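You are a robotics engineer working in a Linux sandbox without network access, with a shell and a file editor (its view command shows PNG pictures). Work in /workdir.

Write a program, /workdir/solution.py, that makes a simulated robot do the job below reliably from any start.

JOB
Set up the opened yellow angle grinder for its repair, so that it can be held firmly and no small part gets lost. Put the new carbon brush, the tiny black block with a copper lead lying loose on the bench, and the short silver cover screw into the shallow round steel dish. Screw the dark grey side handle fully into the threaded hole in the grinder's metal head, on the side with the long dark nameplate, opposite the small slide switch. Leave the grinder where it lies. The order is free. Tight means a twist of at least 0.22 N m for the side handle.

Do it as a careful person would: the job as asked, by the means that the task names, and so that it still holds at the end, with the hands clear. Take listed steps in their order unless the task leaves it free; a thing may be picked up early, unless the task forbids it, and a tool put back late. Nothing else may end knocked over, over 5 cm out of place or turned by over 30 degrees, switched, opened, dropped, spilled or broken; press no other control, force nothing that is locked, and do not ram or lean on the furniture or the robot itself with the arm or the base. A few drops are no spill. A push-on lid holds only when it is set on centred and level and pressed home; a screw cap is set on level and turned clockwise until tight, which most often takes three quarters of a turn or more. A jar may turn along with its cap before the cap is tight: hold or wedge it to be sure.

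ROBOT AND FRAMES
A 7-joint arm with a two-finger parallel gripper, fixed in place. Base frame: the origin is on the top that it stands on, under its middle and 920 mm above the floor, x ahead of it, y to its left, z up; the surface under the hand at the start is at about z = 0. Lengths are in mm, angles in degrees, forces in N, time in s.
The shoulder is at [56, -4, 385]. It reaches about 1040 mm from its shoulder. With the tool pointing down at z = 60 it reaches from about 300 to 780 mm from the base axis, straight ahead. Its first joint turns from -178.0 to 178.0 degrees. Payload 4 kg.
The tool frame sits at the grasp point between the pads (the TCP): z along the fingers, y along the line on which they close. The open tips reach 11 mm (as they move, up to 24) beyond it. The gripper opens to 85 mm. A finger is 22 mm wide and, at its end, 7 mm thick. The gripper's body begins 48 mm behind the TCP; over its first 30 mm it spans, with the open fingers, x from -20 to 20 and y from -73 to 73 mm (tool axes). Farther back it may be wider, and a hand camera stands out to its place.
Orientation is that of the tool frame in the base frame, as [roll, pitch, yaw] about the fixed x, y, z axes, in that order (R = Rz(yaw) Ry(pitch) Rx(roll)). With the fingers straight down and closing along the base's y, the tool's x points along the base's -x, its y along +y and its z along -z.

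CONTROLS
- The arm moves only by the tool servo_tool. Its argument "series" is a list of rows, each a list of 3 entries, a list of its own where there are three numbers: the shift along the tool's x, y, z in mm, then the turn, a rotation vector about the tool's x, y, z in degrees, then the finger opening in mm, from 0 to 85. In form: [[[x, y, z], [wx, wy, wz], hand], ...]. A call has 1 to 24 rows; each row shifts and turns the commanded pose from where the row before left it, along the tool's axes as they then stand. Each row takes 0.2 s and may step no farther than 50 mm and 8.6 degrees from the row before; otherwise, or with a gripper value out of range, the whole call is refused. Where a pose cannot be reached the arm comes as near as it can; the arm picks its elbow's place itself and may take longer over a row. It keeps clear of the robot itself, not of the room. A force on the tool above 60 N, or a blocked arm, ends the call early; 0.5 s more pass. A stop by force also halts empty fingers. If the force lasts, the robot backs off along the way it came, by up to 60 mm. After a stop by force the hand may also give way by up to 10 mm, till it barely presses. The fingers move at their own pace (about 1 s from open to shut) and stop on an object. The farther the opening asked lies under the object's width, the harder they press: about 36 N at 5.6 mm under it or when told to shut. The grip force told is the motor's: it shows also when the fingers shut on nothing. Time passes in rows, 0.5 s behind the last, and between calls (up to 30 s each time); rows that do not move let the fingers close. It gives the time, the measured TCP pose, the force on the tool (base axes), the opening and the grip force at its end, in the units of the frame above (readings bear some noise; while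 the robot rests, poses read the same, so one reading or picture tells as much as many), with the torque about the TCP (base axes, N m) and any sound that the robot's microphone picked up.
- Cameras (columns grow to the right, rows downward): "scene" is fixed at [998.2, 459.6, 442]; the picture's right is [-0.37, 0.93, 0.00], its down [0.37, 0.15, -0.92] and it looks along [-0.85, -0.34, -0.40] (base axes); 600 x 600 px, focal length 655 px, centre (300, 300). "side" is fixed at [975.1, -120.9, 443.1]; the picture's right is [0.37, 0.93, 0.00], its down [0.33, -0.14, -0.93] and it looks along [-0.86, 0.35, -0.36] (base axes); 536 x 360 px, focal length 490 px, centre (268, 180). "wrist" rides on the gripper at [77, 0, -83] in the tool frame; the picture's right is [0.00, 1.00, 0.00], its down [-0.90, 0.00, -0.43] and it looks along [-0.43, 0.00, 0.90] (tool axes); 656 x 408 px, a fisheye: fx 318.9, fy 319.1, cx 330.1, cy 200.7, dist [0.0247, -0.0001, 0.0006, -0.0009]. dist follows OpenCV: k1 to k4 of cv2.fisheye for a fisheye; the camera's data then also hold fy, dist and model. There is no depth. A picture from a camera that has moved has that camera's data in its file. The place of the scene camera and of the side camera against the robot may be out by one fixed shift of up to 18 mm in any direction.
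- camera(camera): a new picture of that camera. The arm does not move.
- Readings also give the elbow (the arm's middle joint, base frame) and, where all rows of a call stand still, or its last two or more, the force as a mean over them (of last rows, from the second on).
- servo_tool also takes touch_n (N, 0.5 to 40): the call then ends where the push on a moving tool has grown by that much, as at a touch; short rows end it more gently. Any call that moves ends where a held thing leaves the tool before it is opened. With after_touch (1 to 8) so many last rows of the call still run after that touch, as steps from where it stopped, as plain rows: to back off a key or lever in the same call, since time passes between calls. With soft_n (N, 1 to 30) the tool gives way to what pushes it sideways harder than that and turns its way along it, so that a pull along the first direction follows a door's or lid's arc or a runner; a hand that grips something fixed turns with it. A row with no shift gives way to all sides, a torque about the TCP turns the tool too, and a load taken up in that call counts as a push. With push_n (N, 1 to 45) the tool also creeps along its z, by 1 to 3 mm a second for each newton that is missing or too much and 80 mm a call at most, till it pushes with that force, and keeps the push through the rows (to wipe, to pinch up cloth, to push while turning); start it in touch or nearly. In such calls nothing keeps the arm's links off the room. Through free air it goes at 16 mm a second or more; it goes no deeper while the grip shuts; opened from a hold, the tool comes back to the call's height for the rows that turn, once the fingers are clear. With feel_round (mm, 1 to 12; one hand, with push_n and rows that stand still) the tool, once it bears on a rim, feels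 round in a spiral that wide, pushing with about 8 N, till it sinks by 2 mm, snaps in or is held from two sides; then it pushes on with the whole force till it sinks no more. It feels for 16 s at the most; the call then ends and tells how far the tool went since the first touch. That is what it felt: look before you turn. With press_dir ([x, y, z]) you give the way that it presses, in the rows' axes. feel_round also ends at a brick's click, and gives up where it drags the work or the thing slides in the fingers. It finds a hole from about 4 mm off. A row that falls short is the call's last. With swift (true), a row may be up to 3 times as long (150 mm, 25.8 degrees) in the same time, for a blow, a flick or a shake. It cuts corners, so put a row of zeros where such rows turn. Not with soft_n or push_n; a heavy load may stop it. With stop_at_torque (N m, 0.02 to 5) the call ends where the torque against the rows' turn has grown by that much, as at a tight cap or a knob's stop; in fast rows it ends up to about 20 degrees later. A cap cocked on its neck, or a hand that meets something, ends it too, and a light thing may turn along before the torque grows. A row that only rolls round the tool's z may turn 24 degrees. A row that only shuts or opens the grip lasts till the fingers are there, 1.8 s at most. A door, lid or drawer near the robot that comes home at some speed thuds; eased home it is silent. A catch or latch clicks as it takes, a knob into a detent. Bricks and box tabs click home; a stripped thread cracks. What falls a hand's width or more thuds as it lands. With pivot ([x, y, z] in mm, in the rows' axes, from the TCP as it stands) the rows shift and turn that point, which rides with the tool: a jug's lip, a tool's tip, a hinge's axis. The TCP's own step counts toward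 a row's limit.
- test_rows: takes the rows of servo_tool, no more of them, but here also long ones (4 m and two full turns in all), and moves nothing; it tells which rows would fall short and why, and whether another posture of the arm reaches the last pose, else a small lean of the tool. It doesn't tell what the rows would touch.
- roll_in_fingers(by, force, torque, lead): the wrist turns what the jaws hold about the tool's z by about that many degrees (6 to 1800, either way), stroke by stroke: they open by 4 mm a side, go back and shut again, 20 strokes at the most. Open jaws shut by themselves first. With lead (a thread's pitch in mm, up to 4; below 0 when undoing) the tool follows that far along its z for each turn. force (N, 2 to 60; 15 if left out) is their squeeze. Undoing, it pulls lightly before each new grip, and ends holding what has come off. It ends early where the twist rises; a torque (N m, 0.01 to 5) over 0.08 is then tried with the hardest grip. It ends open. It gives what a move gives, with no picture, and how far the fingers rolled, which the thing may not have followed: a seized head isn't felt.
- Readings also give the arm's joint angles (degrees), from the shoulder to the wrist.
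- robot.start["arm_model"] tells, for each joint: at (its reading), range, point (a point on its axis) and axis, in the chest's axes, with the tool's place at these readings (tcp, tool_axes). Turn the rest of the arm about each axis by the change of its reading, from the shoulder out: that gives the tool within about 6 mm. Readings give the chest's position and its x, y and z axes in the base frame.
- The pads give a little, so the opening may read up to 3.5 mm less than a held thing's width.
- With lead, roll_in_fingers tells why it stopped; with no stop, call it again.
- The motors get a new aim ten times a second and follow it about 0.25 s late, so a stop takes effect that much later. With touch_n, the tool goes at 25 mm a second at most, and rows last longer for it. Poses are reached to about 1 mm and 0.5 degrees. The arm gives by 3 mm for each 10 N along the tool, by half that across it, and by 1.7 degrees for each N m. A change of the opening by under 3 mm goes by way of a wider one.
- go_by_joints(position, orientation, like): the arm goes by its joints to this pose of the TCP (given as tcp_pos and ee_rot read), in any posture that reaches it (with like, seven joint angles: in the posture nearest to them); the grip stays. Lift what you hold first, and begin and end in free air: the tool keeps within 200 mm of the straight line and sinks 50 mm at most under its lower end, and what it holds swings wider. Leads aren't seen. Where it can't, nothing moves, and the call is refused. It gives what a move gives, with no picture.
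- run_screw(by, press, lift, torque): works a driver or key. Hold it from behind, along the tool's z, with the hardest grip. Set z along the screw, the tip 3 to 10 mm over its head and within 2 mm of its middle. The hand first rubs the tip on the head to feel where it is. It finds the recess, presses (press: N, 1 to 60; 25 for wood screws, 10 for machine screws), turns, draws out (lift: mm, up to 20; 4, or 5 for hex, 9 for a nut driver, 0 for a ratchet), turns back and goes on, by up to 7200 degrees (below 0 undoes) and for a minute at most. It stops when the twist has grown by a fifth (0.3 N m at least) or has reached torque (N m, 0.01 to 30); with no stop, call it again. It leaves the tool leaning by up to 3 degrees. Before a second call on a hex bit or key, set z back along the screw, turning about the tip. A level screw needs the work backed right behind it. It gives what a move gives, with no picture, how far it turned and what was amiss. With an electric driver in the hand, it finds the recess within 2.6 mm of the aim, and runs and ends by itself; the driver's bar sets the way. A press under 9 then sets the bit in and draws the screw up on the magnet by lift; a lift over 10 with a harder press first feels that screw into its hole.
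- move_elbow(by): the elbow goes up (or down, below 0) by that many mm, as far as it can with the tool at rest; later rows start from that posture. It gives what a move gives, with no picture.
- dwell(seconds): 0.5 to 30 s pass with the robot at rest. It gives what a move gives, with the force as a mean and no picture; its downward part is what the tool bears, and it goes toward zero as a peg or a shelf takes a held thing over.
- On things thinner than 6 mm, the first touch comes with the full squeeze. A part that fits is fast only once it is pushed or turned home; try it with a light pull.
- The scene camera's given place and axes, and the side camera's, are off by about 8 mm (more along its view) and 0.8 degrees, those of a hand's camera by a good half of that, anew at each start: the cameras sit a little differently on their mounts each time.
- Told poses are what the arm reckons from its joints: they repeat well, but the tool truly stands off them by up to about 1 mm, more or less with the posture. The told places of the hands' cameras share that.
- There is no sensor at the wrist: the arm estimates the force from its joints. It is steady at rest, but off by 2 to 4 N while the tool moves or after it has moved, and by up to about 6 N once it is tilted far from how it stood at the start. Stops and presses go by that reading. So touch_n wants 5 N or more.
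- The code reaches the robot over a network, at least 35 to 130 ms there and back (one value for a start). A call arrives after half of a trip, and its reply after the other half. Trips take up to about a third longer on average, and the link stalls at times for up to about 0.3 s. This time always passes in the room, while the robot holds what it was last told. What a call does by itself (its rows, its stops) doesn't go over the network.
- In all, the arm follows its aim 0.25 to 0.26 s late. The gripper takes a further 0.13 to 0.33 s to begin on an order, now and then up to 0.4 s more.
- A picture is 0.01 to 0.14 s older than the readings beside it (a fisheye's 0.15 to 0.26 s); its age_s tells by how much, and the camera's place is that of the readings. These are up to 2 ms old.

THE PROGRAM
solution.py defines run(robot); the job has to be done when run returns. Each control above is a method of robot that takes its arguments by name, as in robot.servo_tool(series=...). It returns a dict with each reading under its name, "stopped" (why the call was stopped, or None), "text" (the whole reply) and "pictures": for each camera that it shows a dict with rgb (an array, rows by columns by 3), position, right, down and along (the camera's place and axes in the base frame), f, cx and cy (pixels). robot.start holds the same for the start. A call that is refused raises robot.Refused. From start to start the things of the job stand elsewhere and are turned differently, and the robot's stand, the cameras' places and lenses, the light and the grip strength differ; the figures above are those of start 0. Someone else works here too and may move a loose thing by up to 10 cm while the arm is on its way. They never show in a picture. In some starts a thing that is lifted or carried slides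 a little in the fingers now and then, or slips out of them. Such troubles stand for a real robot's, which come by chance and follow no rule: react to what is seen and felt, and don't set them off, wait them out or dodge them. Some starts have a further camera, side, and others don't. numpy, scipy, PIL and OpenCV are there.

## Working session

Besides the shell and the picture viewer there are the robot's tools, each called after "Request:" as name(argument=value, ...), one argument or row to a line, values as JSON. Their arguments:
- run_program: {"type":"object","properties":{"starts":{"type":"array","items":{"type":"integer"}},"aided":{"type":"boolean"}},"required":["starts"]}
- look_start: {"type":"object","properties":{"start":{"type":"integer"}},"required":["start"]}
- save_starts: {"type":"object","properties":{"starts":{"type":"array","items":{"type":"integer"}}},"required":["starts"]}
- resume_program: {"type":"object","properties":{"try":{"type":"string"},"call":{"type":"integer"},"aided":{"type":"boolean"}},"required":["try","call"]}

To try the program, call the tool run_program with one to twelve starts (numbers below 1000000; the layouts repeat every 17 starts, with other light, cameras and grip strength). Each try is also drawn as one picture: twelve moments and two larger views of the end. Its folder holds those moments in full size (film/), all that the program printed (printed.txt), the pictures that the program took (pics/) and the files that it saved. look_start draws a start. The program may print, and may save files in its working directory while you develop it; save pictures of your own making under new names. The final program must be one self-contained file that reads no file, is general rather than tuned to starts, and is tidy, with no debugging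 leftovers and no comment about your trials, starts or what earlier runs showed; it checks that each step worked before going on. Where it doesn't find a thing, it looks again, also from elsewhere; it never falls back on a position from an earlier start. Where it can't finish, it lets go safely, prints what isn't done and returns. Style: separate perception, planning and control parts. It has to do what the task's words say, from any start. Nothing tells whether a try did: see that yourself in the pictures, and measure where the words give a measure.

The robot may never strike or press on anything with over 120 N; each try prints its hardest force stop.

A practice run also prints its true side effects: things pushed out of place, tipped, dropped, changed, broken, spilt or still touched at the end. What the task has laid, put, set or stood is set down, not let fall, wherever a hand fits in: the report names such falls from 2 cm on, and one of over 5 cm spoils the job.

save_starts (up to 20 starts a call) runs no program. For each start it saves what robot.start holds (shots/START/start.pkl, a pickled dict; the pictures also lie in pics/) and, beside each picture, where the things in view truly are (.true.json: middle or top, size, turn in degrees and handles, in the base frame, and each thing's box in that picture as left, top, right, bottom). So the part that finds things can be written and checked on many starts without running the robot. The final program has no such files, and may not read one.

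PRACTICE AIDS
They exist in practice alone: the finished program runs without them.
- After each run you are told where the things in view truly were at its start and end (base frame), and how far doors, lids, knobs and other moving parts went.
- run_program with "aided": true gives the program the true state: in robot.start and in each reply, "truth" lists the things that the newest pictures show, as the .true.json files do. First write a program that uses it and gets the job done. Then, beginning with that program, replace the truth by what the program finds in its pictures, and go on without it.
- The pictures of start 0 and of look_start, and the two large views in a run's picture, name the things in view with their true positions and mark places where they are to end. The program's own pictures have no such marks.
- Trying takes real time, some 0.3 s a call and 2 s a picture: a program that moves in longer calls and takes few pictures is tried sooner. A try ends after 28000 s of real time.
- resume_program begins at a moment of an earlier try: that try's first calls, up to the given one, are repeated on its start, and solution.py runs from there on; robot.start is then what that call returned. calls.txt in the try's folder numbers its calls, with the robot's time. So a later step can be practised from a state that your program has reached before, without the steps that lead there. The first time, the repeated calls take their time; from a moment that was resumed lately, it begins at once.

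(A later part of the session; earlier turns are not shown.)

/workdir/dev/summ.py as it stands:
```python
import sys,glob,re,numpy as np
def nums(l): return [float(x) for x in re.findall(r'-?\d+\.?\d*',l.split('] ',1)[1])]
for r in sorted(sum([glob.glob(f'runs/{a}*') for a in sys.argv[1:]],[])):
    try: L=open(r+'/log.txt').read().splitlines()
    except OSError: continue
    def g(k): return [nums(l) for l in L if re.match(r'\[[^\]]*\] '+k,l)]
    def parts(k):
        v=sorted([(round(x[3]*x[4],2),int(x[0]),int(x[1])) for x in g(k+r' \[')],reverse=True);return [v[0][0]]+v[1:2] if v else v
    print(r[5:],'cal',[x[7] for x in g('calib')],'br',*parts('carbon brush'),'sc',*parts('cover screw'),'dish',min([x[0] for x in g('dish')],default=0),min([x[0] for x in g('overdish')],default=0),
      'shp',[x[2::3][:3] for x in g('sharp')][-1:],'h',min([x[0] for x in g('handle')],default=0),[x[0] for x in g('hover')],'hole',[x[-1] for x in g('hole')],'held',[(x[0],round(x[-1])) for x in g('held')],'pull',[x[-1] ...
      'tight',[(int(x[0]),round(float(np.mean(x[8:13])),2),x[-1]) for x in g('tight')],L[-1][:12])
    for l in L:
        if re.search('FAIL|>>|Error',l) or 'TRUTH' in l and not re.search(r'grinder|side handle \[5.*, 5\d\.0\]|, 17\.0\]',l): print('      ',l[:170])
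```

Request:
run_program(
  starts=[20,21,22,23,24,25,31,33],
  aided=true,
)

```text
start 20: the program ran to its end; ended at 490 s after 308 calls; force stops 0; side effects: none; picture: runs/016_start20/film.png
truly, at the start (base frame, mm): new carbon brush middle [544.0, 309.0, 3.0], turned 45.0 degrees; steel parts dish middle [126.0, 283.0, 21.0], turned 26.0 degrees; cover screw middle [513.0, 237.0, 3.0], turned 45.0 degrees; upper brush spring middle [571.0, 123.0, 53.0], turned to 0.0 degrees (shut 0.0, open 80.0); spindle lock button middle [476.0, 9.0, 82.0], slid to -0.0 (shut 0.0, open 4.0); grinder switch middle [505.0, 102.0, 43.0], slid to -0.0 (shut 0.0, open 12.0); worn carbon brush middle [577.0, 126.0, 45.0], turned 45.0 degrees; angle grinder middle [521.0, 70.0, 39.0], turned 135.0 degrees; disc guard middle [454.0, 15.0, 20.0], turned to -0.0 degrees (shut -40.0, open 40.0); side handle middle [340.0, 98.0, 21.0], turned 45.0 degrees; worn grinding disc middle [440.0, -13.0, 18.0], turned 45.0 degrees; brush box flap middle [336.0, 194.0, 16.0], turned to -0.0 degrees (shut 0.0, open 130.0); carbon brush box middle [336.0, 194.0, 8.0], turned 59.0 degrees; pin spanner middle [406.0, 361.0, 5.0], turned 51.0 degrees; diagonal pliers handle middle [685.0, 323.0, 9.0], turned to 0.0 degrees (shut 0.0, open 32.0); cross-head screwdriver middle [703.0, 234.0, 8.0], turned 69.0 degrees
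truly, at the end (base frame, mm): new carbon brush middle [109.0, 299.0, 17.0], turned 164.0 degrees; steel parts dish middle [126.0, 283.0, 21.0], turned 26.0 degrees; cover screw middle [147.0, 284.0, 17.0], turned 163.0 degrees; flat screwdriver middle [230.0, 147.0, 10.0], turned -115.0 degrees; brush box flap middle [336.0, 194.0, 16.0], turned to -0.0 degrees (shut 0.0, open 130.0); carbon brush box middle [336.0, 194.0, 8.0], turned 59.0 degrees; spare switch middle [258.0, 39.0, 7.0], turned 55.0 degrees; spare switch rocker middle [267.0, 32.0, 7.0], turned to -10.0 degrees (shut -10.0, open 10.0); pin spanner middle [406.0, 361.0, 5.0], turned 51.0 degrees; tape measure middle [271.0, -33.0, 17.0], turned 48.0 degrees; tape lock slider middle [294.0, -60.0, 18.0], slid to 0.0 (shut 0.0, open 6.0); tape hook middle [282.0, -67.0, 17.0], slid to -0.0 (shut 0.0, open 48.0); grinder switch middle [505.0, 102.0, 44.0], slid to -0.0 (shut 0.0, open 12.0); spindle lock button middle [478.0, 8.0, 82.0], slid to -0.0 (shut 0.0, open 4.0); disc guard middle [454.0, 14.0, 20.0], turned to -0.0 degrees (shut -40.0, open 40.0); angle grinder middle [521.0, 69.0, 39.0], turned 136.0 degrees
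truly, parts that move: upper brush spring turns from 0 (shut) to 80 (open) degrees: 0 at the start, 0 to 0 on the way, 0 at the end; spindle lock button slides from 0 (shut) to 4 (open) mm: -0 at the start, -0 to -0 on the way, -0 at the end; grinder switch slides from 0 (shut) to 12 (open) mm: -0 at the start, -0 to -0 on the way, -0 at the end; disc guard turns from -40 (shut) to 40 (open) degrees: -0 at the start, -0 to -0 on the way, -0 at the end; brush box flap turns from 0 (shut) to 130 (open) degrees: -0 at the start, -0 to -0 on the way, -0 at the end; diagonal pliers handle turns from 0 (shut) to 32 (open) degrees: 0 at the start, 0 to 0 on the way, 0 at the end; spare switch rocker turns from -10 (shut) to 10 (open) degrees: -10 at the start, -10 to -10 on the way, -10 at the end; tape lock slider slides from 0 (shut) to 6 (open) mm: 0 at the start, 0 to 0 on the way, 0 at the end
Done: putting the carbon brush into the dish.
Done: putting the cover screw into the dish.
Done: screwing in the side handle.

start 21: the program ran to its end; ended at 474 s after 307 calls; force stops 0; side effects: none; picture: runs/016_start21/film.png
truly, at the start (base frame, mm): new carbon brush middle [544.0, 309.0, 3.0], turned 45.0 degrees; steel parts dish middle [268.0, 442.0, 21.0], turned 51.0 degrees; cover screw middle [513.0, 237.0, 3.0], turned 45.0 degrees; side handle thread middle [475.0, -21.0, 58.0], turned 45.0 degrees; spindle lock button middle [476.0, 9.0, 82.0], slid to -0.0 (shut 0.0, open 4.0); guard clamp lever middle [439.0, -44.0, 35.0], turned to -0.0 degrees (shut 0.0, open 70.0); solder spool middle [353.0, -129.0, 18.0], turned 45.0 degrees; worn grinding disc middle [440.0, -13.0, 18.0], turned 45.0 degrees; angle grinder middle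 [521.0, 70.0, 39.0], turned 135.0 degrees; disc guard middle [454.0, 15.0, 20.0], turned to -0.0 degrees (shut -40.0, open 40.0); tape lock slider middle [294.0, -60.0, 18.0], slid to 0.0 (shut 0.0, open 6.0); solder offcut middle [279.0, -117.0, 1.0], turned 45.0 degrees; tape hook middle [282.0, -67.0, 17.0], slid to -0.0 (shut 0.0, open 48.0); grinder switch middle [505.0, 102.0, 43.0], slid to -0.0 (shut 0.0, open 12.0); upper brush spring middle [571.0, 123.0, 53.0], turned to 0.0 degrees (shut 0.0, open 80.0); worn carbon brush middle [577.0, 126.0, 45.0], turned 45.0 degrees
truly, at the end (base frame, mm): new carbon brush middle [329.0, 464.0, 17.0], turned 145.0 degrees; steel parts dish middle [341.0, 444.0, 21.0], turned 53.0 degrees; pin spanner middle [406.0, 361.0, 5.0], turned 51.0 degrees; brush box flap middle [336.0, 194.0, 16.0], turned to -0.0 degrees (shut 0.0, open 130.0); carbon brush box middle [336.0, 194.0, 8.0], turned 59.0 degrees; grinder plug middle [579.0, 423.0, 14.0], turned 65.0 degrees; grinder switch middle [506.0, 102.0, 44.0], slid to -0.0 (shut 0.0, open 12.0); upper brush spring middle [572.0, 124.0, 53.0], turned to 0.0 degrees (shut 0.0, open 80.0); diagonal pliers middle [658.0, 338.0, 9.0], turned 35.0 degrees; worn carbon brush middle [577.0, 127.0, 45.0], turned 46.0 degrees; flat screwdriver middle [230.0, 147.0, 10.0], turned -115.0 degrees; combination pliers handle middle [646.0, 508.0, 9.0], turned to 0.0 degrees (shut 0.0, open 32.0); diagonal pliers handle middle [685.0, 323.0, 9.0], turned to 0.0 degrees (shut 0.0, open 32.0); angle grinder middle [522.0, 70.0, 39.0], turned 136.0 degrees; combination pliers middle [654.0, 538.0, 9.0], turned -47.0 degrees; spindle lock button middle [479.0, 8.0, 82.0], slid to -0.0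 (shut 0.0, open 4.0)
truly, parts that move: spindle lock button slides from 0 (shut) to 4 (open) mm: -0 at the start, -0 to -0 on the way, -0 at the end; guard clamp lever turns from 0 (shut) to 70 (open) degrees: -0 at the start, -0 to -0 on the way, -0 at the end; disc guard turns from -40 (shut) to 40 (open) degrees: -0 at the start, -0 to -0 on the way, 0 at the end; tape lock slider slides from 0 (shut) to 6 (open) mm: 0 at the start, 0 to 0 on the way, 0 at the end; tape hook slides from 0 (shut) to 48 (open) mm: -0 at the start, -0 to -0 on the way, -0 at the end; grinder switch slides from 0 (shut) to 12 (open) mm: -0 at the start, -0 to -0 on the way, -0 at the end; upper brush spring turns from 0 (shut) to 80 (open) degrees: 0 at the start, 0 to 0 on the way, 0 at the end; soldering gun trigger slides from 0 (shut) to 6 (open) mm: -0 at the start, -0 to -0 on the way, -0 at the end
Done: putting the carbon brush into the dish.
Done: putting the cover screw into the dish.
Done: screwing in the side handle.

start 22: the program ran to its end; ended at 488 s after 311 calls; force stops 0; side effects: none; picture: runs/016_start22/film.png
truly, at the start (base frame, mm): new carbon brush middle [544.0, 309.0, 3.0], turned 45.0 degrees; steel parts dish middle [170.0, 327.0, 21.0], turned 164.0 degrees; cover screw middle [513.0, 237.0, 3.0], turned 45.0 degrees; side handle thread middle [475.0, -21.0, 58.0], turned 45.0 degrees; spindle lock button middle [476.0, 9.0, 82.0], slid to -0.0 (shut 0.0, open 4.0); upper brush spring middle [571.0, 123.0, 53.0], turned to 0.0 degrees (shut 0.0, open 80.0); angle grinder middle [521.0, 70.0, 39.0], turned 135.0 degrees; grinder switch middle [505.0, 102.0, 43.0], slid to -0.0 (shut 0.0, open 12.0); worn carbon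 brush middle [577.0, 126.0, 45.0], turned 45.0 degrees; disc guard middle [454.0, 15.0, 20.0], turned to -0.0 degrees (shut -40.0, open 40.0); guard clamp lever middle [439.0, -44.0, 35.0], turned to -0.0 degrees (shut 0.0, open 70.0); worn grinding disc middle [440.0, -13.0, 18.0], turned 45.0 degrees; side handle middle [340.0, 98.0, 21.0], turned 45.0 degrees; brush box flap middle [336.0, 194.0, 16.0], turned to -0.0 degrees (shut 0.0, open 130.0); carbon brush box middle [336.0, 194.0, 8.0], turned 59.0 degrees; solder spool middle [353.0, -129.0, 18.0], turned 45.0 degrees
truly, at the end (base frame, mm): new carbon brush middle [210.0, 352.0, 17.0], turned -72.0 degrees; steel parts dish middle [224.0, 333.0, 21.0], turned 162.0 degrees; side handle thread middle [477.0, -22.0, 58.0], turned 46.0 degrees; brush box flap middle [336.0, 194.0, 16.0], turned to -0.0 degrees (shut 0.0, open 130.0); carbon brush box middle [336.0, 194.0, 8.0], turned 59.0 degrees; pin spanner middle [406.0, 361.0, 5.0], turned 51.0 degrees; flat screwdriver middle [230.0, 147.0, 10.0], turned -115.0 degrees; spare switch middle [258.0, 39.0, 7.0], turned 55.0 degrees; spare switch rocker middle [267.0, 32.0, 7.0], turned to -10.0 degrees (shut -10.0, open 10.0); grinder switch middle [505.0, 102.0, 44.0], slid to -0.0 (shut 0.0, open 12.0); spindle lock button middle [478.0, 8.0, 82.0], slid to -0.0 (shut 0.0, open 4.0); tape measure middle [271.0, -33.0, 17.0], turned 48.0 degrees; angle grinder middle [521.0, 70.0, 39.0], turned 136.0 degrees; upper brush spring middle [571.0, 124.0, 53.0], turned to 0.0 degrees (shut 0.0, open 80.0); disc guard middle [454.0, 15.0, 20.0], turned to -0.0 degrees (shut -40.0, open 40.0); worn carbon brush middle [576.0, 128.0, 45.0], turned 46.0 degrees
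truly, parts that move: spindle lock button slides from 0 (shut) to 4 (open) mm: -0 at the start, -0 to -0 on the way, -0 at the end; upper brush spring turns from 0 (shut) to 80 (open) degrees: 0 at the start, 0 to 0 on the way, 0 at the end; grinder switch slides from 0 (shut) to 12 (open) mm: -0 at the start, -0 to -0 on the way, -0 at the end; disc guard turns from -40 (shut) to 40 (open) degrees: -0 at the start, -0 to -0 on the way, -0 at the end; guard clamp lever turns from 0 (shut) to 70 (open) degrees: -0 at the start, -0 to -0 on the way, -0 at the end; brush box flap turns from 0 (shut) to 130 (open) degrees: -0 at the start, -0 to -0 on the way, -0 at the end; spare switch rocker turns from -10 (shut) to 10 (open) degrees: -10 at the start, -10 to -10 on the way, -10 at the end; tape lock slider slides from 0 (shut) to 6 (open) mm: 0 at the start, 0 to 0 on the way, 0 at the end
Done: putting the carbon brush into the dish.
Done: putting the cover screw into the dish.
Done: screwing in the side handle.

start 23: the program ran to its end; ended at 480 s after 307 calls; force stops 0; side effects: none; picture: runs/016_start23/film.png
truly, at the start (base frame, mm): new carbon brush middle [544.0, 309.0, 3.0], turned 45.0 degrees; steel parts dish middle [139.0, 296.0, 21.0], turned -151.0 degrees; cover screw middle [513.0, 237.0, 3.0], turned 45.0 degrees; pin spanner middle [406.0, 361.0, 5.0], turned 51.0 degrees; brush box flap middle [336.0, 194.0, 16.0], turned to -0.0 degrees (shut 0.0, open 130.0); carbon brush box middle [336.0, 194.0, 8.0], turned 59.0 degrees; side handle middle [340.0, 98.0, 21.0], turned 45.0 degrees; flat screwdriver middle [230.0, 147.0, 10.0], turned -115.0 degrees
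truly, at the end (base frame, mm): new carbon brush middle [121.0, 316.0, 17.0], turned 142.0 degrees; steel parts dish middle [139.0, 296.0, 21.0], turned -151.0 degrees; cover screw middle [162.0, 302.0, 17.0], turned 168.0 degrees; brush box flap middle [336.0, 194.0, 16.0], turned to -0.0 degrees (shut 0.0, open 130.0); flat screwdriver middle [230.0, 147.0, 10.0], turned -115.0 degrees; carbon brush box middle [336.0, 194.0, 8.0], turned 59.0 degrees; pin spanner middle [406.0, 361.0, 5.0], turned 51.0 degrees; spare switch middle [258.0, 39.0, 7.0], turned 55.0 degrees; spare switch rocker middle [267.0, 32.0, 7.0], turned to -10.0 degrees (shut -10.0, open 10.0); tape measure middle [271.0, -33.0, 17.0], turned 48.0 degrees; grinder switch middle [504.0, 102.0, 44.0], slid to -0.0 (shut 0.0, open 12.0); tape lock slider middle [294.0, -60.0, 18.0], slid to 0.0 (shut 0.0, open 6.0); tape hook middle [282.0, -67.0, 17.0], slid to -0.0 (shut 0.0, open 48.0); spindle lock button middle [478.0, 8.0, 82.0], slid to -0.0 (shut 0.0, open 4.0); angle grinder middle [521.0, 70.0, 39.0], turned 137.0 degrees; disc guard middle [454.0, 15.0, 20.0], turned to -0.0 degrees (shut -40.0, open 40.0)
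truly, parts that move: brush box flap turns from 0 (shut) to 130 (open) degrees: -0 at the start, -0 to -0 on the way, -0 at the end; grinder switch slides from 0 (shut) to 12 (open) mm: -0 at the start, -0 to -0 on the way, -0 at the end; spindle lock button slides from 0 (shut) to 4 (open) mm: -0 at the start, -0 to -0 on the way, -0 at the end; upper brush spring turns from 0 (shut) to 80 (open) degrees: 0 at the start, 0 to 0 on the way, 0 at the end; disc guard turns from -40 (shut) to 40 (open) degrees: -0 at the start, -0 to -0 on the way, -0 at the end; guard clamp lever turns from 0 (shut) to 70 (open) degrees: -0 at the start, -0 to -0 on the way, -0 at the end; spare switch rocker turns from -10 (shut) to 10 (open) degrees: -10 at the start, -10 to -10 on the way, -10 at the end; tape lock slider slides from 0 (shut) to 6 (open) mm: 0 at the start, 0 to 0 on the way, 0 at the end
Done: putting the carbon brush into the dish.
Done: putting the cover screw into the dish.
Done: screwing in the side handle.

start 24: the program ran to its end; ended at 509 s after 304 calls; force stops 0; side effects: none; picture: runs/016_start24/film.png
truly, at the start (base frame, mm): new carbon brush middle [544.0, 309.0, 3.0], turned 45.0 degrees; steel parts dish middle [126.0, 274.0, 21.0], turned 29.0 degrees; cover screw middle [513.0, 237.0, 3.0], turned 45.0 degrees; side handle thread middle [475.0, -21.0, 58.0], turned 45.0 degrees; upper brush spring middle [571.0, 123.0, 53.0], turned to 0.0 degrees (shut 0.0, open 80.0); pin spanner middle [406.0, 361.0, 5.0], turned 51.0 degrees; grinder switch middle [505.0, 102.0, 43.0], slid to -0.0 (shut 0.0, open 12.0); worn carbon brush middle [577.0, 126.0, 45.0], turned 45.0 degrees; brush box flap middle [336.0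, 194.0, 16.0], turned to -0.0 degrees (shut 0.0, open 130.0); carbon brush box middle [336.0, 194.0, 8.0], turned 59.0 degrees; grinder plug middle [579.0, 423.0, 14.0], turned 65.0 degrees; angle grinder middle [521.0, 70.0, 39.0], turned 135.0 degrees; spindle lock button middle [476.0, 9.0, 82.0], slid to -0.0 (shut 0.0, open 4.0); side handle middle [340.0, 98.0, 21.0], turned 45.0 degrees; diagonal pliers middle [658.0, 338.0, 9.0], turned 35.0 degrees; diagonal pliers handle middle [685.0, 323.0, 9.0], turned to 0.0 degrees (shut 0.0, open 32.0)
truly, at the end (base frame, mm): new carbon brush middle [108.0, 289.0, 17.0], turned 165.0 degrees; steel parts dish middle [126.0, 274.0, 21.0], turned 29.0 degrees; cover screw middle [146.0, 279.0, 17.0], turned 164.0 degrees; flat screwdriver middle [230.0, 147.0, 10.0], turned -115.0 degrees; brush box flap middle [336.0, 194.0, 16.0], turned to -0.0 degrees (shut 0.0, open 130.0); carbon brush box middle [336.0, 194.0, 8.0], turned 59.0 degrees; spare switch middle [258.0, 39.0, 7.0], turned 55.0 degrees; spare switch rocker middle [267.0, 32.0, 7.0], turned to -10.0 degrees (shut -10.0, open 10.0); pin spanner middle [406.0, 361.0, 5.0], turned 51.0 degrees; tape measure middle [271.0, -33.0, 17.0], turned 48.0 degrees; tape lock slider middle [294.0, -60.0, 18.0], slid to 0.0 (shut 0.0, open 6.0); tape hook middle [282.0, -67.0, 17.0], slid to -0.0 (shut 0.0, open 48.0); grinder switch middle [504.0, 102.0, 44.0], slid to -0.0 (shut 0.0, open 12.0); spindle lock button middle [478.0, 8.0, 82.0], slid to -0.0 (shut 0.0, open 4.0); disc guard middle [454.0, 15.0, 20.0], turned to -0.0 degrees (shut -40.0, open 40.0); angle grinder middle [521.0, 70.0, 39.0], turned 136.0 degrees
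truly, parts that move: upper brush spring turns from 0 (shut) to 80 (open) degrees: 0 at the start, 0 to 0 on the way, 0 at the end; grinder switch slides from 0 (shut) to 12 (open) mm: -0 at the start, -0 to -0 on the way, -0 at the end; brush box flap turns from 0 (shut) to 130 (open) degrees: -0 at the start, -0 to -0 on the way, -0 at the end; spindle lock button slides from 0 (shut) to 4 (open) mm: -0 at the start, -0 to -0 on the way, -0 at the end; diagonal pliers handle turns from 0 (shut) to 32 (open) degrees: 0 at the start, 0 to 0 on the way, 0 at the end; disc guard turns from -40 (shut) to 40 (open) degrees: -0 at the start, -0 to -0 on the way, -0 at the end; guard clamp lever turns from 0 (shut) to 70 (open) degrees: -0 at the start, -0 to -0 on the way, -0 at the end; spare switch rocker turns from -10 (shut) to 10 (open) degrees: -10 at the start, -10 to -10 on the way, -10 at the end
Done: putting the carbon brush into the dish.
Done: putting the cover screw into the dish.
Done: screwing in the side handle.

start 25: the program ran to its end; ended at 62 s after 28 calls; force stops 0; side effects: none; picture: runs/016_start25/film.png
truly, at the start (base frame, mm): new carbon brush middle [544.0, 309.0, 3.0], turned 45.0 degrees; steel parts dish middle [180.0, 363.0, 21.0], turned -95.0 degrees; cover screw middle [513.0, 237.0, 3.0], turned 45.0 degrees; side handle thread middle [475.0, -21.0, 58.0], turned 45.0 degrees; pin spanner middle [406.0, 361.0, 5.0], turned 51.0 degrees; brush box flap middle [336.0, 194.0, 16.0], turned to -0.0 degrees (shut 0.0, open 130.0); carbon brush box middle [336.0, 194.0, 8.0], turned 59.0 degrees; side handle middle [340.0, 98.0, 21.0], turned 45.0 degrees; flat screwdriver middle [230.0, 148.0,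 10.0], turned -115.0 degrees; grinder plug middle [579.0, 423.0, 14.0], turned 65.0 degrees; grinder switch middle [505.0, 102.0, 43.0], slid to -0.0 (shut 0.0, open 12.0); spare switch middle [258.0, 39.0, 7.0], turned 55.0 degrees; upper brush spring middle [571.0, 123.0, 53.0], turned to 0.0 degrees (shut 0.0, open 80.0); spare switch rocker middle [267.0, 32.0, 7.0], turned to -10.0 degrees (shut -10.0, open 10.0); worn carbon brush middle [577.0, 126.0, 45.0], turned 45.0 degrees; spindle lock button middle [476.0, 9.0, 82.0], slid to -0.0 (shut 0.0, open 4.0)
truly, at the end (base frame, mm): new carbon brush middle [544.0, 309.0, 3.0], turned 45.0 degrees; steel parts dish middle [180.0, 363.0, 21.0], turned -95.0 degrees; cover screw middle [513.0, 237.0, 3.0], turned 45.0 degrees; side handle thread middle [475.0, -21.0, 58.0], turned 45.0 degrees; upper brush spring middle [571.0, 123.0, 53.0], turned to 0.0 degrees (shut 0.0, open 80.0); worn carbon brush middle [577.0, 126.0, 45.0], turned 45.0 degrees; grinder switch middle [505.0, 102.0, 43.0], slid to -0.0 (shut 0.0, open 12.0); angle grinder middle [521.0, 70.0, 39.0], turned 135.0 degrees; spindle lock button middle [476.0, 9.0, 82.0], slid to -0.0 (shut 0.0, open 4.0); disc guard middle [454.0, 15.0, 20.0], turned to -0.0 degrees (shut -40.0, open 40.0); brush box flap middle [336.0, 194.0, 16.0], turned to -0.0 degrees (shut 0.0, open 130.0); diagonal pliers handle middle [685.0, 324.0, 9.0], turned to 0.0 degrees (shut 0.0, open 32.0); cross-head screwdriver middle [703.0, 234.0, 8.0], turned 69.0 degrees; diagonal pliers middle [658.0, 338.0, 9.0], turned 36.0 degrees; side handle middle [340.0, 98.0, 21.0], turned 45.0 degrees; carbon brush box middle [336.0, 194.0, 8.0], turned 59.0 degrees
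truly, parts that move: brush box flap turns from 0 (shut) to 130 (open) degrees: -0 at the start, -0 to -0 on the way, -0 at the end; grinder switch slides from 0 (shut) to 12 (open) mm: -0 at the start, -0 to -0 on the way, -0 at the end; upper brush spring turns from 0 (shut) to 80 (open) degrees: 0 at the start, 0 to 0 on the way, 0 at the end; spare switch rocker turns from -10 (shut) to 10 (open) degrees: -10 at the start, -10 to -10 on the way, -10 at the end; spindle lock button slides from 0 (shut) to 4 (open) mm: -0 at the start, -0 to -0 on the way, -0 at the end; disc guard turns from -40 (shut) to 40 (open) degrees: -0 at the start, -0 to -0 on the way, -0 at the end; guard clamp lever turns from 0 (shut) to 70 (open) degrees: -0 at the start, -0 to -0 on the way, -0 at the end; tape lock slider slides from 0 (shut) to 6 (open) mm: 0 at the start, 0 to 0 on the way, 0 at the end
Not done: putting the carbon brush into the dish (a place to look at is out of reach).
Not done: putting the cover screw into the dish (a place to look at is out of reach).
Not done: screwing in the side handle (a place to look at is out of reach).

start 31: the program ran to its end; ended at 60 s after 26 calls; force stops 0; side effects: none; picture: runs/016_start31/film.png
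truly, at the start (base frame, mm): new carbon brush middle [579.0, 344.0, 3.0], turned 45.0 degrees; steel parts dish middle [331.0, 502.0, 21.0], turned 174.0 degrees; cover screw middle [548.0, 272.0, 3.0], turned 45.0 degrees; side handle thread middle [511.0, 14.0, 58.0], turned 45.0 degrees; spindle lock button middle [512.0, 45.0, 82.0], slid to -0.0 (shut 0.0, open 4.0); grinder switch middle [540.0, 138.0, 43.0], slid to -0.0 (shut 0.0, open 12.0); brush box flap middle [371.0, 230.0, 16.0], turned to -0.0 degrees (shut 0.0, open 130.0); side handle middle [376.0, 133.0, 21.0], turned 45.0 degrees; angle grinder middle [556.0, 105.0, 39.0], turned 135.0 degrees; carbon brush box middle [371.0, 230.0, 8.0], turned 59.0 degrees; disc guard middle [489.0, 50.0, 20.0], turned to -0.0 degrees (shut -40.0, open 40.0); worn grinding disc middle [476.0, 23.0, 18.0], turned 45.0 degrees; guard clamp lever middle [474.0, -8.0, 35.0], turned to -0.0 degrees (shut 0.0, open 70.0); pin spanner middle [441.0, 397.0, 5.0], turned 51.0 degrees; spare switch rocker middle [302.0, 68.0, 7.0], turned to -10.0 degrees (shut -10.0, open 10.0); spare switch middle [293.0, 74.0, 7.0], turned 55.0 degrees
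truly, at the end (base frame, mm): new carbon brush middle [579.0, 344.0, 3.0], turned 45.0 degrees; steel parts dish middle [331.0, 502.0, 21.0], turned 174.0 degrees; cover screw middle [548.0, 272.0, 3.0], turned 45.0 degrees; side handle thread middle [511.0, 14.0, 58.0], turned 45.0 degrees; worn carbon brush middle [612.0, 162.0, 45.0], turned 45.0 degrees; grinder switch middle [540.0, 138.0, 43.0], slid to -0.0 (shut 0.0, open 12.0); angle grinder middle [556.0, 105.0, 39.0], turned 135.0 degrees; spindle lock button middle [512.0, 45.0, 82.0], slid to -0.0 (shut 0.0, open 4.0); disc guard middle [489.0, 50.0, 20.0], turned to -0.0 degrees (shut -40.0, open 40.0); brush box flap middle [371.0, 230.0, 16.0], turned to -0.0 degrees (shut 0.0, open 130.0); diagonal pliers handle middle [721.0, 359.0, 9.0], turned to 0.0 degrees (shut 0.0, open 32.0); carbon brush box middle [371.0, 230.0, 8.0], turned 59.0 degrees; side handle middle [376.0, 133.0, 21.0], turned 45.0 degrees; diagonal pliers middle [693.0, 373.0, 9.0], turned 36.0 degrees; cross-head screwdriver middle [738.0, 270.0, 8.0], turned 69.0 degrees; worn grinding disc middle [476.0, 23.0, 18.0], turned 45.0 degrees
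truly, parts that move: spindle lock button slides from 0 (shut) to 4 (open) mm: -0 at the start, -0 to -0 on the way, -0 at the end; grinder switch slides from 0 (shut) to 12 (open) mm: -0 at the start, -0 to -0 on the way, -0 at the end; brush box flap turns from 0 (shut) to 130 (open) degrees: -0 at the start, -0 to -0 on the way, -0 at the end; disc guard turns from -40 (shut) to 40 (open) degrees: -0 at the start, -0 to -0 on the way, -0 at the end; guard clamp lever turns from 0 (shut) to 70 (open) degrees: -0 at the start, -0 to -0 on the way, -0 at the end; spare switch rocker turns from -10 (shut) to 10 (open) degrees: -10 at the start, -10 to -10 on the way, -10 at the end; tape lock slider slides from 0 (shut) to 6 (open) mm: 0 at the start, 0 to 0 on the way, 0 at the end; tape hook slides from 0 (shut) to 48 (open) mm: -0 at the start, -0 to -0 on the way, -0 at the end
Not done: putting the carbon brush into the dish (a place to look at is out of reach).
Not done: putting the cover screw into the dish (a place to look at is out of reach).
Not done: screwing in the side handle (a place to look at is out of reach).

start 33: the program ran to its end; ended at 509 s after 325 calls; force stops 0; side effects: none; picture: runs/016_start33/film.png
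truly, at the start (base frame, mm): new carbon brush middle [579.0, 344.0, 3.0], turned 45.0 degrees; steel parts dish middle [116.0, 294.0, 21.0], turned 31.0 degrees; cover screw middle [548.0, 272.0, 3.0], turned 45.0 degrees; side handle thread middle [511.0, 14.0, 58.0], turned 45.0 degrees; pin spanner middle [441.0, 397.0, 5.0], turned 51.0 degrees; brush box flap middle [371.0, 230.0, 16.0], turned to -0.0 degrees (shut 0.0, open 130.0); carbon brush box middle [371.0, 230.0, 8.0], turned 59.0 degrees; grinder plug middle [614.0, 459.0, 14.0], turned 65.0 degrees; side handle middle [376.0, 133.0, 21.0], turned 45.0 degrees; flat screwdriver middle [266.0, 183.0, 10.0], turned -115.0 degrees
truly, at the end (base frame, mm): new carbon brush middle [99.0, 311.0, 17.0], turned 167.0 degrees; steel parts dish middle [116.0, 294.0, 21.0], turned 31.0 degrees; cover screw middle [138.0, 299.0, 17.0], turned 165.0 degrees; flat screwdriver middle [266.0, 183.0, 10.0], turned -115.0 degrees; brush box flap middle [371.0, 230.0, 16.0], turned to -0.0 degrees (shut 0.0, open 130.0); carbon brush box middle [371.0, 230.0, 8.0], turned 59.0 degrees; spare switch middle [293.0, 74.0, 7.0], turned 55.0 degrees; spare switch rocker middle [302.0, 68.0, 7.0], turned to -10.0 degrees (shut -10.0, open 10.0); tape measure middle [307.0, 3.0, 17.0], turned 48.0 degrees; pin spanner middle [441.0, 397.0, 5.0], turned 51.0 degrees; tape lock slider middle [330.0, -25.0, 18.0], slid to 0.0 (shut 0.0, open 6.0); tape hook middle [317.0, -32.0, 17.0], slid to -0.0 (shut 0.0, open 48.0); grinder switch middle [539.0, 137.0, 44.0], slid to -0.0 (shut 0.0, open 12.0)
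truly, parts that move: brush box flap turns from 0 (shut) to 130 (open) degrees: -0 at the start, -0 to -0 on the way, -0 at the end; spare switch rocker turns from -10 (shut) to 10 (open) degrees: -10 at the start, -10 to -10 on the way, -10 at the end; grinder switch slides from 0 (shut) to 12 (open) mm: -0 at the start, -0 to -0 on the way, -0 at the end; spindle lock button slides from 0 (shut) to 4 (open) mm: -0 at the start, -0 to -0 on the way, -0 at the end; upper brush spring turns from 0 (shut) to 80 (open) degrees: 0 at the start, 0 to 0 on the way, 0 at the end; disc guard turns from -40 (shut) to 40 (open) degrees: -0 at the start, -0 to -0 on the way, -0 at the end; guard clamp lever turns from 0 (shut) to 70 (open) degrees: -0 at the start, -0 to -0 on the way, -0 at the end; tape lock slider slides from 0 (shut) to 6 (open) mm: 0 at the start, 0 to 0 on the way, 0 at the end
Done: putting the carbon brush into the dish.
Done: putting the cover screw into the dish.
Done: screwing in the side handle.
```

```bash
cd /workdir && python3 dev/summ.py 016; cat runs/016_start25/log.txt | cut -c1-220 | head -60; echo ------; cat runs/016_start31/log.txt | cut -c1-220 | head -60
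```

```text
016_start20 cal [0.24] br 1.0 (0.16, 382, 33) sc 1.0 (0.3, 384, -29) dish 0.62 0.6 shp [[6.9, 6.23, 2.04]] h 0.79 [0.74] hole [0.56] held [(0.82, 1)] pull [-0.0] tight [(11, 0.41, 31.1)] [308 490s #4
016_start21 cal [0.1] br 1.0 sc 1.0 (0.05, 438, -60) dish 0.64 0.54 shp [[5.48, 4.48, 0.93]] h 0.76 [0.75] hole [0.62] held [(0.85, 1)] pull [-0.0] tight [(11, 0.32, 37.4)] [307 474s #4
       [28 70s #12] TRUTH steel parts dish [341.0, 444.0, 21.0] 53.0 0
016_start22 cal [0.3] br 1.0 sc 1.0 (0.07, 144, 399) dish 0.71 0.61 shp [[4.35, 4.21, 1.31]] h 0.79 [0.76] hole [0.43] held [(0.88, 0)] pull [-0.0] tight [(11, 0.36, 32.6)] [311 488s #4
       [29 78s #12] TRUTH steel parts dish [224.0, 333.0, 21.0] 162.0 0
016_start23 cal [0.14] br 1.0 sc 1.0 dish 0.67 0.54 shp [[7.61, 6.72, 1.1]] h 0.77 [0.74] hole [0.65] held [(0.88, 3)] pull [-0.0] tight [(11, 0.37, 43.3)] [307 480s #4
016_start24 cal [0.15] br 1.0 (0.04, 181, 290) sc 1.0 (0.66, 385, -29) dish 0.51 0.53 shp [[12.51, 9.82, 1.67]] h 0.78 [0.74] hole [0.75] held [(0.92, 3)] pull [-0.0] tight [(11, 0.35, 23.8)] [304 509s #4
016_start25 cal [0.13] br sc dish 0 0 shp [] h 0 [] hole [] held [] pull [] tight [] [28 62s #11]
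016_start31 cal [0.13] br sc dish 0 0 shp [] h 0 [] hole [] held [] pull [] tight [] [26 60s #10]
016_start33 cal [0.11] br 0.93 (0.07, 419, 72) sc 1.0 (0.13, 405, 89) dish 0.61 0.57 shp [[8.11, 7.74, 1.28]] h 0.79 [0.74] hole [0.67] held [(0.86, 0), (0.85, 0)] pull [-0.0] tight [(11, 0.37, 31.7)] [325 510s #4
[9 18s #3] bare 63 [0, 0, 0, 0, 0, 0, 0, 0, 0, 1, 2, 3, 5, 8, 12, 16, 20, 23, 25, 24, 22, 19, 15, 11, 8]
[20 44s #8] calib [-3.4   2.45  7.05 -0.11 -0.01 -0.35] 6860 0.13 [0.2  0.18 0.24 0.05 0.03 0.03]
[20 44s #8] guesses find_grinder [11754.    9803.25  9236.25  9155.25     0.       0.       0.       0.       0.  ]
[26 60s #11] grinder [759.12 305.92  50.  ] -137.17
[28 62s #11] END
------
[9 19s #3] bare 34 [0, 0, 0, 0, 0, 0, 0, 0, 1, 1, 1, 1, 2, 3, 4, 6, 9, 11, 13, 14, 13, 11, 9, 6, 4]
[20 45s #8] calib [-1.71 -1.01 -4.73  0.22  0.12 -0.22] 6028 0.13 [0.21 0.15 0.09 0.02 0.03 0.02]
[20 45s #8] guesses find_grinder [10662.75  9333.    8736.75     0.       0.       0.       0.       0.       0.  ]
[24 58s #10] grinder [793.3  340.25  50.  ] -137.08
[26 60s #10] END
```

```bash
cd /workdir && cat src/g_scout.py src/e_plan.py
```

```text
# ------------------------------------------------ control: looking for things


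class Scout:
    """Takes the camera to where things are, and keeps their last known places."""

    def __init__(self, arm):
        self.arm, self.camera = arm, arm.camera
        self.collar = self.dish = self.handle = None
        self.overview = self.bench = None

    def get_bearings(self):
        """Look over the bench, calibrate the camera on it, and find the tall things."""
        for radius in (430, 500):
            views = self._survey(radius)
            spot = barest_spot(views, [around_base(a, radius) for a in range(-60, 61, 5)])
            close = self._circle(spot)
            if len(close) > 2 and calibrate(self.camera, views + close, spot):
                break
            self.camera.error = np.zeros(6)
        else:
            raise Hopeless("the hand camera could not be calibrated")
        self.camera.bench_warmth = np.median(
            [warmth(Plan(view, lying(spot, 0), 120, 3).log) for view in close])
        self.overview = views + close
        self.bench = BenchMap(self.overview, spot, 330)
        self.locate_grinder()
        with suppress(Hopeless):
            self.locate_handle()

    @property
    def obstacles(self):
        return Obstacles(self.collar, self.dish, self.handle)

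    def _survey(self, radius):
        poses = survey_poses(radius)
        if azimuth(self.arm.pose.p) > 0:
            poses.reverse()
        self.arm.unfold(poses[0])
        return self._tour(poses)

    def _circle(self, spot):
        return self._tour(circling_poses(self.camera, spot))

    def _tour(self, poses):
        views = []
        for pose in poses:
            with suppress(OutOfReach):
                views.append(self.arm.look_from(pose))
        return views

    def _guesses(self, last, detect, least):
        """The last known place, then what the overview shows, then what new overviews show."""
        if last is not None:
            yield last
        for radius in (None, 380, 560):
            views = self.overview if radius is None else self._survey(radius)
            found = sorted(map(detect, views), key=lambda pair: -pair[0])
            DEBUG("guesses", detect.__name__, np.array([score for score, _ in found]))
            yield from (guess for score, guess in found[:3] if score > least)

    def locate_dish(self):
        """Find the dish, and return the view that shows it."""
        for guess in self._guesses(self.dish, find_dish, 0.3):
            view = self.arm.look_from(looking_down(self.camera, guess, 270))
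            score, dish = find_dish(view)
            DEBUG("dish", score, dish)
            if score > 0.4:
                self.dish = dish
                return view
        raise Hopeless("the dish was not found")

    def look_into_dish(self):
        for _ in range(3):
            views = [self.locate_dish()]
            pose = looking_down(self.camera, self.dish, 210)
            views += [self.arm.look_from(pose.moved([0, y, 0]), 0) for y in (-50, 50)]
            if apart(find_dish(views[-1])[1], self.dish) < 5:
                return things_in_dish(views, self.dish)
        raise Failure("the dish did not stay in place")

    def locate_grinder(self):
        for guess in self._guesses(self.collar, find_grinder, 0):
            for _ in range(3):
                across = azimuth(guess.p) + wrap(heading(guess.axis) + 90 - azimuth(guess.p), 180)
                view = self.arm.look_from(
                    looking_down(self.camera, guess.point([-30, 0, 0]), 290, across))
                rough = find_grinder(view)[1]
                guess = rough and refine_grinder(view, rough)
                if guess is None:
                    break
                DEBUG("grinder", guess.p, heading(guess.axis))
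                if apart(guess.point([-30, 0, 0]), view.pose.p) < 15:
                    self.collar, self.switch_side = guess, switch_side(view, guess)
                    return
        raise Hopeless("the grinder was not found")

    def follow_grinder(self, pose):
        """Where a pose that is fixed to the grinder has got to since the last look."""
        before = self.collar
        self.locate_grinder()
        DEBUG("follow", before.local(self.collar.p), heading(self.collar.axis) - heading(before.axis))
        return self.collar @ before.inverse() @ pose

    def locate_hole(self):
        """The threaded hole on the nameplate's side, with x pointing into it."""
        for out, up in (65, 115), (85, 130):
            self.locate_grinder()
            for side in (-self.switch_side, self.switch_side):
                guess = self.collar.moved(HOLE_FROM_COLLAR * [1, side, 1], [0, 0, -90 * side])
                first, second = hole_viewpoints(self.camera, guess, out, up, 33, (-35, 35))
                views = [self.arm.look_from(first), self.arm.look_from(second, 0)]
                if min(nameplate_length(view, self.collar, side) for view in views) < 45:
                    continue
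                hole, contrast = find_hole(views, guess, (5, 6, 4))
                DEBUG("hole", hole.p, guess.local(hole.p), contrast)
                if contrast > 0.25:
                    return hole
                break
        raise Hopeless("the threaded hole was not found")

    def locate_handle(self):
        for guess in self._guesses(self.handle, find_handle, 0.3):
            for _ in range(2):
                view = self.arm.look_from(looking_down(self.camera, guess.p, 260))
                before, (score, guess) = guess, find_handle(view, find_handle(view)[1])
                DEBUG("handle", score, guess.p, heading(guess.axis))
                if score > 0.45 and apart(before.p, guess.p) < 40:
                    self.handle = guess
                    return
        raise Hopeless("the side handle was not found")

    def _bench_maps(self, places):
        """New maps round the given places; without any, the map at hand and then the whole bench."""
        if not places:
            yield self.bench
            centre = self.bench.frame.p
            others = [around_base(*polar) for polar in product(range(-30, 76, 35), (400, 560))]
            places = [centre] + sorted(others, key=lambda place: apart(place, centre))
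        for place in places:
            views = self._circle(at_height(place, 0))
            if len(views) > 2:
                self.bench = BenchMap(views, place, 220)
                yield self.bench

    def locate_part(self, kind, places):
        def ruled_out(spot):
            return self.obstacles.cover(spot) or apart(spot, self.dish) < DISH_RIM_RADIUS

        for bench in self._bench_maps(places):
            sighting = find_part(kind, bench, ruled_out)
            if sighting:
                return sighting
        raise Hopeless(f"the {kind.name} was not found")


# ------------------------------------------------------------------ planning

BASE_AXIS = np.array([60.0, 0.0, 0.0])
SHOULDER = np.array([56.0, -4.0, 385.0])
SAFE_HEIGHT = 145.0
TIP_REACH = 24.0
PINCH_OPENING = 32.0
BARREL_OPENING, KNOB_OPENING = 50.0, 62.0
HAND_BALLS = np.array([(0, y, z, radius) for side in (-1, 1) for y, z, radius in
                       [(20 * side, 8, 13), (40 * side, -30, 20), (50 * side, -63, 22)]]
                      + [(77, y, -88, 25) for y in (-25, 25)], float)


def azimuth(p):
    return heading(p - BASE_AXIS)


def around_base(bearing, radius, z=0):
    return at_height(BASE_AXIS + radius * level(bearing), z)


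def hand(angle, lean=0):
    """Fingers down and the camera toward that heading; lean tips the fingers that way too."""
    return frame_along(level(angle)) @ turn([180, 0, 0]) @ turn([0, lean, 0])


def wrist_twist(pose):
    return wrap(heading(pose.R[:, 1]) + 90 - azimuth(pose.p))


def in_reach(pose):
    wrist = np.linalg.norm(pose.point([0, 0, -310]) - SHOULDER)
    return 260 < wrist < 705 and abs(wrist_twist(pose)) < 170


def shares(length, angle, step):
    """Shares of a move, such that no row is too long or turns too far."""
    return np.linspace(0, 1, 1 + int(np.ceil(max(length / step, angle / 7.5, 1))))[1:]


def line(start, goal, step):
    shift, rotation = goal.p - start.p, rotvec(start.R.T @ goal.R)
    return [start.shifted(shift * t).moved(rotation=rotation * t)
            for t in shares(np.linalg.norm(shift), np.linalg.norm(rotation), step)]


def arc(start, goal, step):
    """A path round the arm's base on which the wrist stays within its range."""
    a, b = (np.array([azimuth(pose.p), apart(pose.p, BASE_AXIS), pose.p[2]])
            for pose in (start, goal))
    spin = b[0] + wrist_twist(goal) - a[0] - wrist_twist(start)
    tilt = rotvec((turn(spin * UP) @ start.R).T @ goal.R)
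    length = np.linalg.norm((b - a) * [np.radians(max(a[1], b[1])), 1, 1])
    return [Pose(around_base(*(a + (b - a) * t)), turn(spin * t * UP) @ start.R @ turn(tilt * t))
            for t in shares(length, abs(spin) + np.linalg.norm(tilt), step)]


def hop(start, goal, height, step):
    """Up to that height at least, across, and down to the goal."""
    up, over = raised(start, height), raised(goal, height)
    return line(start, up, step) + [up] + arc(up, over, step) + [over] + line(over, goal, step)


def viewpoint(camera, eye, angle, lean):
    R = hand(angle, lean)
    return Pose(eye - R @ camera.mount.p, R)


def looking_down(camera, target, height, angle=None):
    """A pose with the target in the free middle of the picture, from as steeply as possible."""
    angle = azimuth(target) if angle is None else angle
    for slant in (0, 10, -10, 20, -20, 30, 40):
        eye = at_height(target, height) + level(angle) * height * np.tan(np.radians(slant))
        pose = viewpoint(camera, eye, angle, 18 - slant)
        if in_reach(pose):
            return pose
    raise Failure("a place to look at is out of reach")


def survey_poses(radius):
    return [Pose(around_base(bearing, radius, 310), hand(bearing, 18))
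            for bearing in (-60, -20, 20, 60)]


def circling_poses(camera, spot):
    """Poses that show a spot on the bench from all sides and at several slants."""
    poses = []
    for twist, lean, height, back in ((90, 0, 235, 90), (0, 25, 255, 0), (-90, 0, 235, 90),
                                      (-90, 40, 265, -60), (0, -5, 300, 150)):
        angle = azimuth(spot) + twist
        poses.append(viewpoint(camera, at_height(spot, height) + back * level(angle), angle, lean))
    return list(filter(in_reach, poses))


def hole_viewpoints(camera, hole, out, up, lean, sideways):
    return [viewpoint(camera, hole.point([-out, y, up]), heading(hole.axis), lean)
            for y in sideways]


class Obstacles:
    """The tall things of the job, as balls."""

    def __init__(self, collar, dish, handle):
        balls = [(*p, 5) for p in rings(at_height(dish, DISH_RIM_HEIGHT - 5), DISH_RIM_RADIUS - 3)]
        if collar is not None:
            balls += [(*collar.point([x, 0, 0.15 * min(x, 0)]), 45 + 0.11 * min(x, 0))
                      for x in range(-180, 81, 20)]
            balls += [(*p, 16) for p in rings(at_height(collar.point([42, 0, 0]), 14), 52)]
        if handle is not None:
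            balls += [(*handle.point([x, 0, 0]), HANDLE_RADIUS) for x in range(-45, 46, 15)]
        self.balls = np.array(balls)

    def cover(self, spot, margin=0):
        return (apart(self.balls.T, spot) < self.balls[:, 3] + margin).any()

    def clearance(self, pose):
        gaps = np.linalg.norm(pose.point(HAND_BALLS[:, :3])[:, None] - self.balls[:, :3], axis=-1)
        return (gaps - HAND_BALLS[:, 3:] - self.balls[:, 3]).min()

    def carrying_height(self, start, goal):
        """The goal's height if the hand clears everything on the way there, else a safe one."""
        path = arc(Pose(at_height(start.p, goal.p[2]), start.R), goal, 15)
        return goal.p[2] if min(map(self.clearance, path)) > 12 else SAFE_HEIGHT


def pinch_pose(part, bench, obstacles):
    """The fingertips on the bench on either side of the part, away from its neighbours."""
    prints = list(product((-11, 0, 11), (-23, -18, 18, 23), [0]))

    def cost(pose):
        askew = abs(wrap(heading(pose.axis) - heading(part.axis), 180))
        return (askew / 60 + abs(wrist_twist(pose)) / 300 + 6 * bench.clutter(pose.point(prints))
                + max(0, 8 - obstacles.clearance(pose)) / 3)

    poses = [Pose(at_height(part.p, TIP_REACH), hand(heading(part.axis) + angle))
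             for angle in range(0, 360, 15)]
    poses = [pose for pose in poses if in_reach(pose) and obstacles.clearance(pose) > -6]
    if not poses:
        raise Failure("the fingers can't get at it")
    return min(poses, key=cost)


def over_dish(dish, side):
    """Above the dish's rim, on the outer half of its floor and to one side."""
    R = hand(azimuth(dish))
    for lean in (0, -8, -16):
        tips = dish + R @ [12, 21 * side, -DISH_RIM_HEIGHT - 20]
        pose = Pose(tips, hand(azimuth(dish), lean)).moved([0, 0, -TIP_REACH])
        if in_reach(pose) and in_reach(pose.shifted(-20 * UP)):
            return pose
    raise Failure("the dish is out of reach")


def handle_grip(handle):
    """A grip across the barrel from which the camera looks at the stud."""
    for lean, along in (12, -5), (6, -12), (0, -20), (-8, -26):
        pose = Pose(handle.point([along, 0, 6]), hand(heading(handle.axis), lean))
        if in_reach(pose) and in_reach(pose.shifted(55 * UP)):
            return pose
    raise Failure("the handle is out of reach")


def turning_grip(squeeze):
    """In the handle's frame: the barrel, or for a weak grip the knob, which gives more leverage."""
    along, lean = (-5.0, 6) if squeeze > 32 else (-52.0, 0)
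    return Pose(np.array([along, 0, 3]), hand(0, lean))


def stud_at(hole, held, depth, roll=0):
    """The tool's pose with the stud's tip that deep in the hole, rolled clockwise about it."""
    return hole.moved([depth - STUD_TIP, 0, 0], [roll, 0, 0]) @ held.inverse()
```

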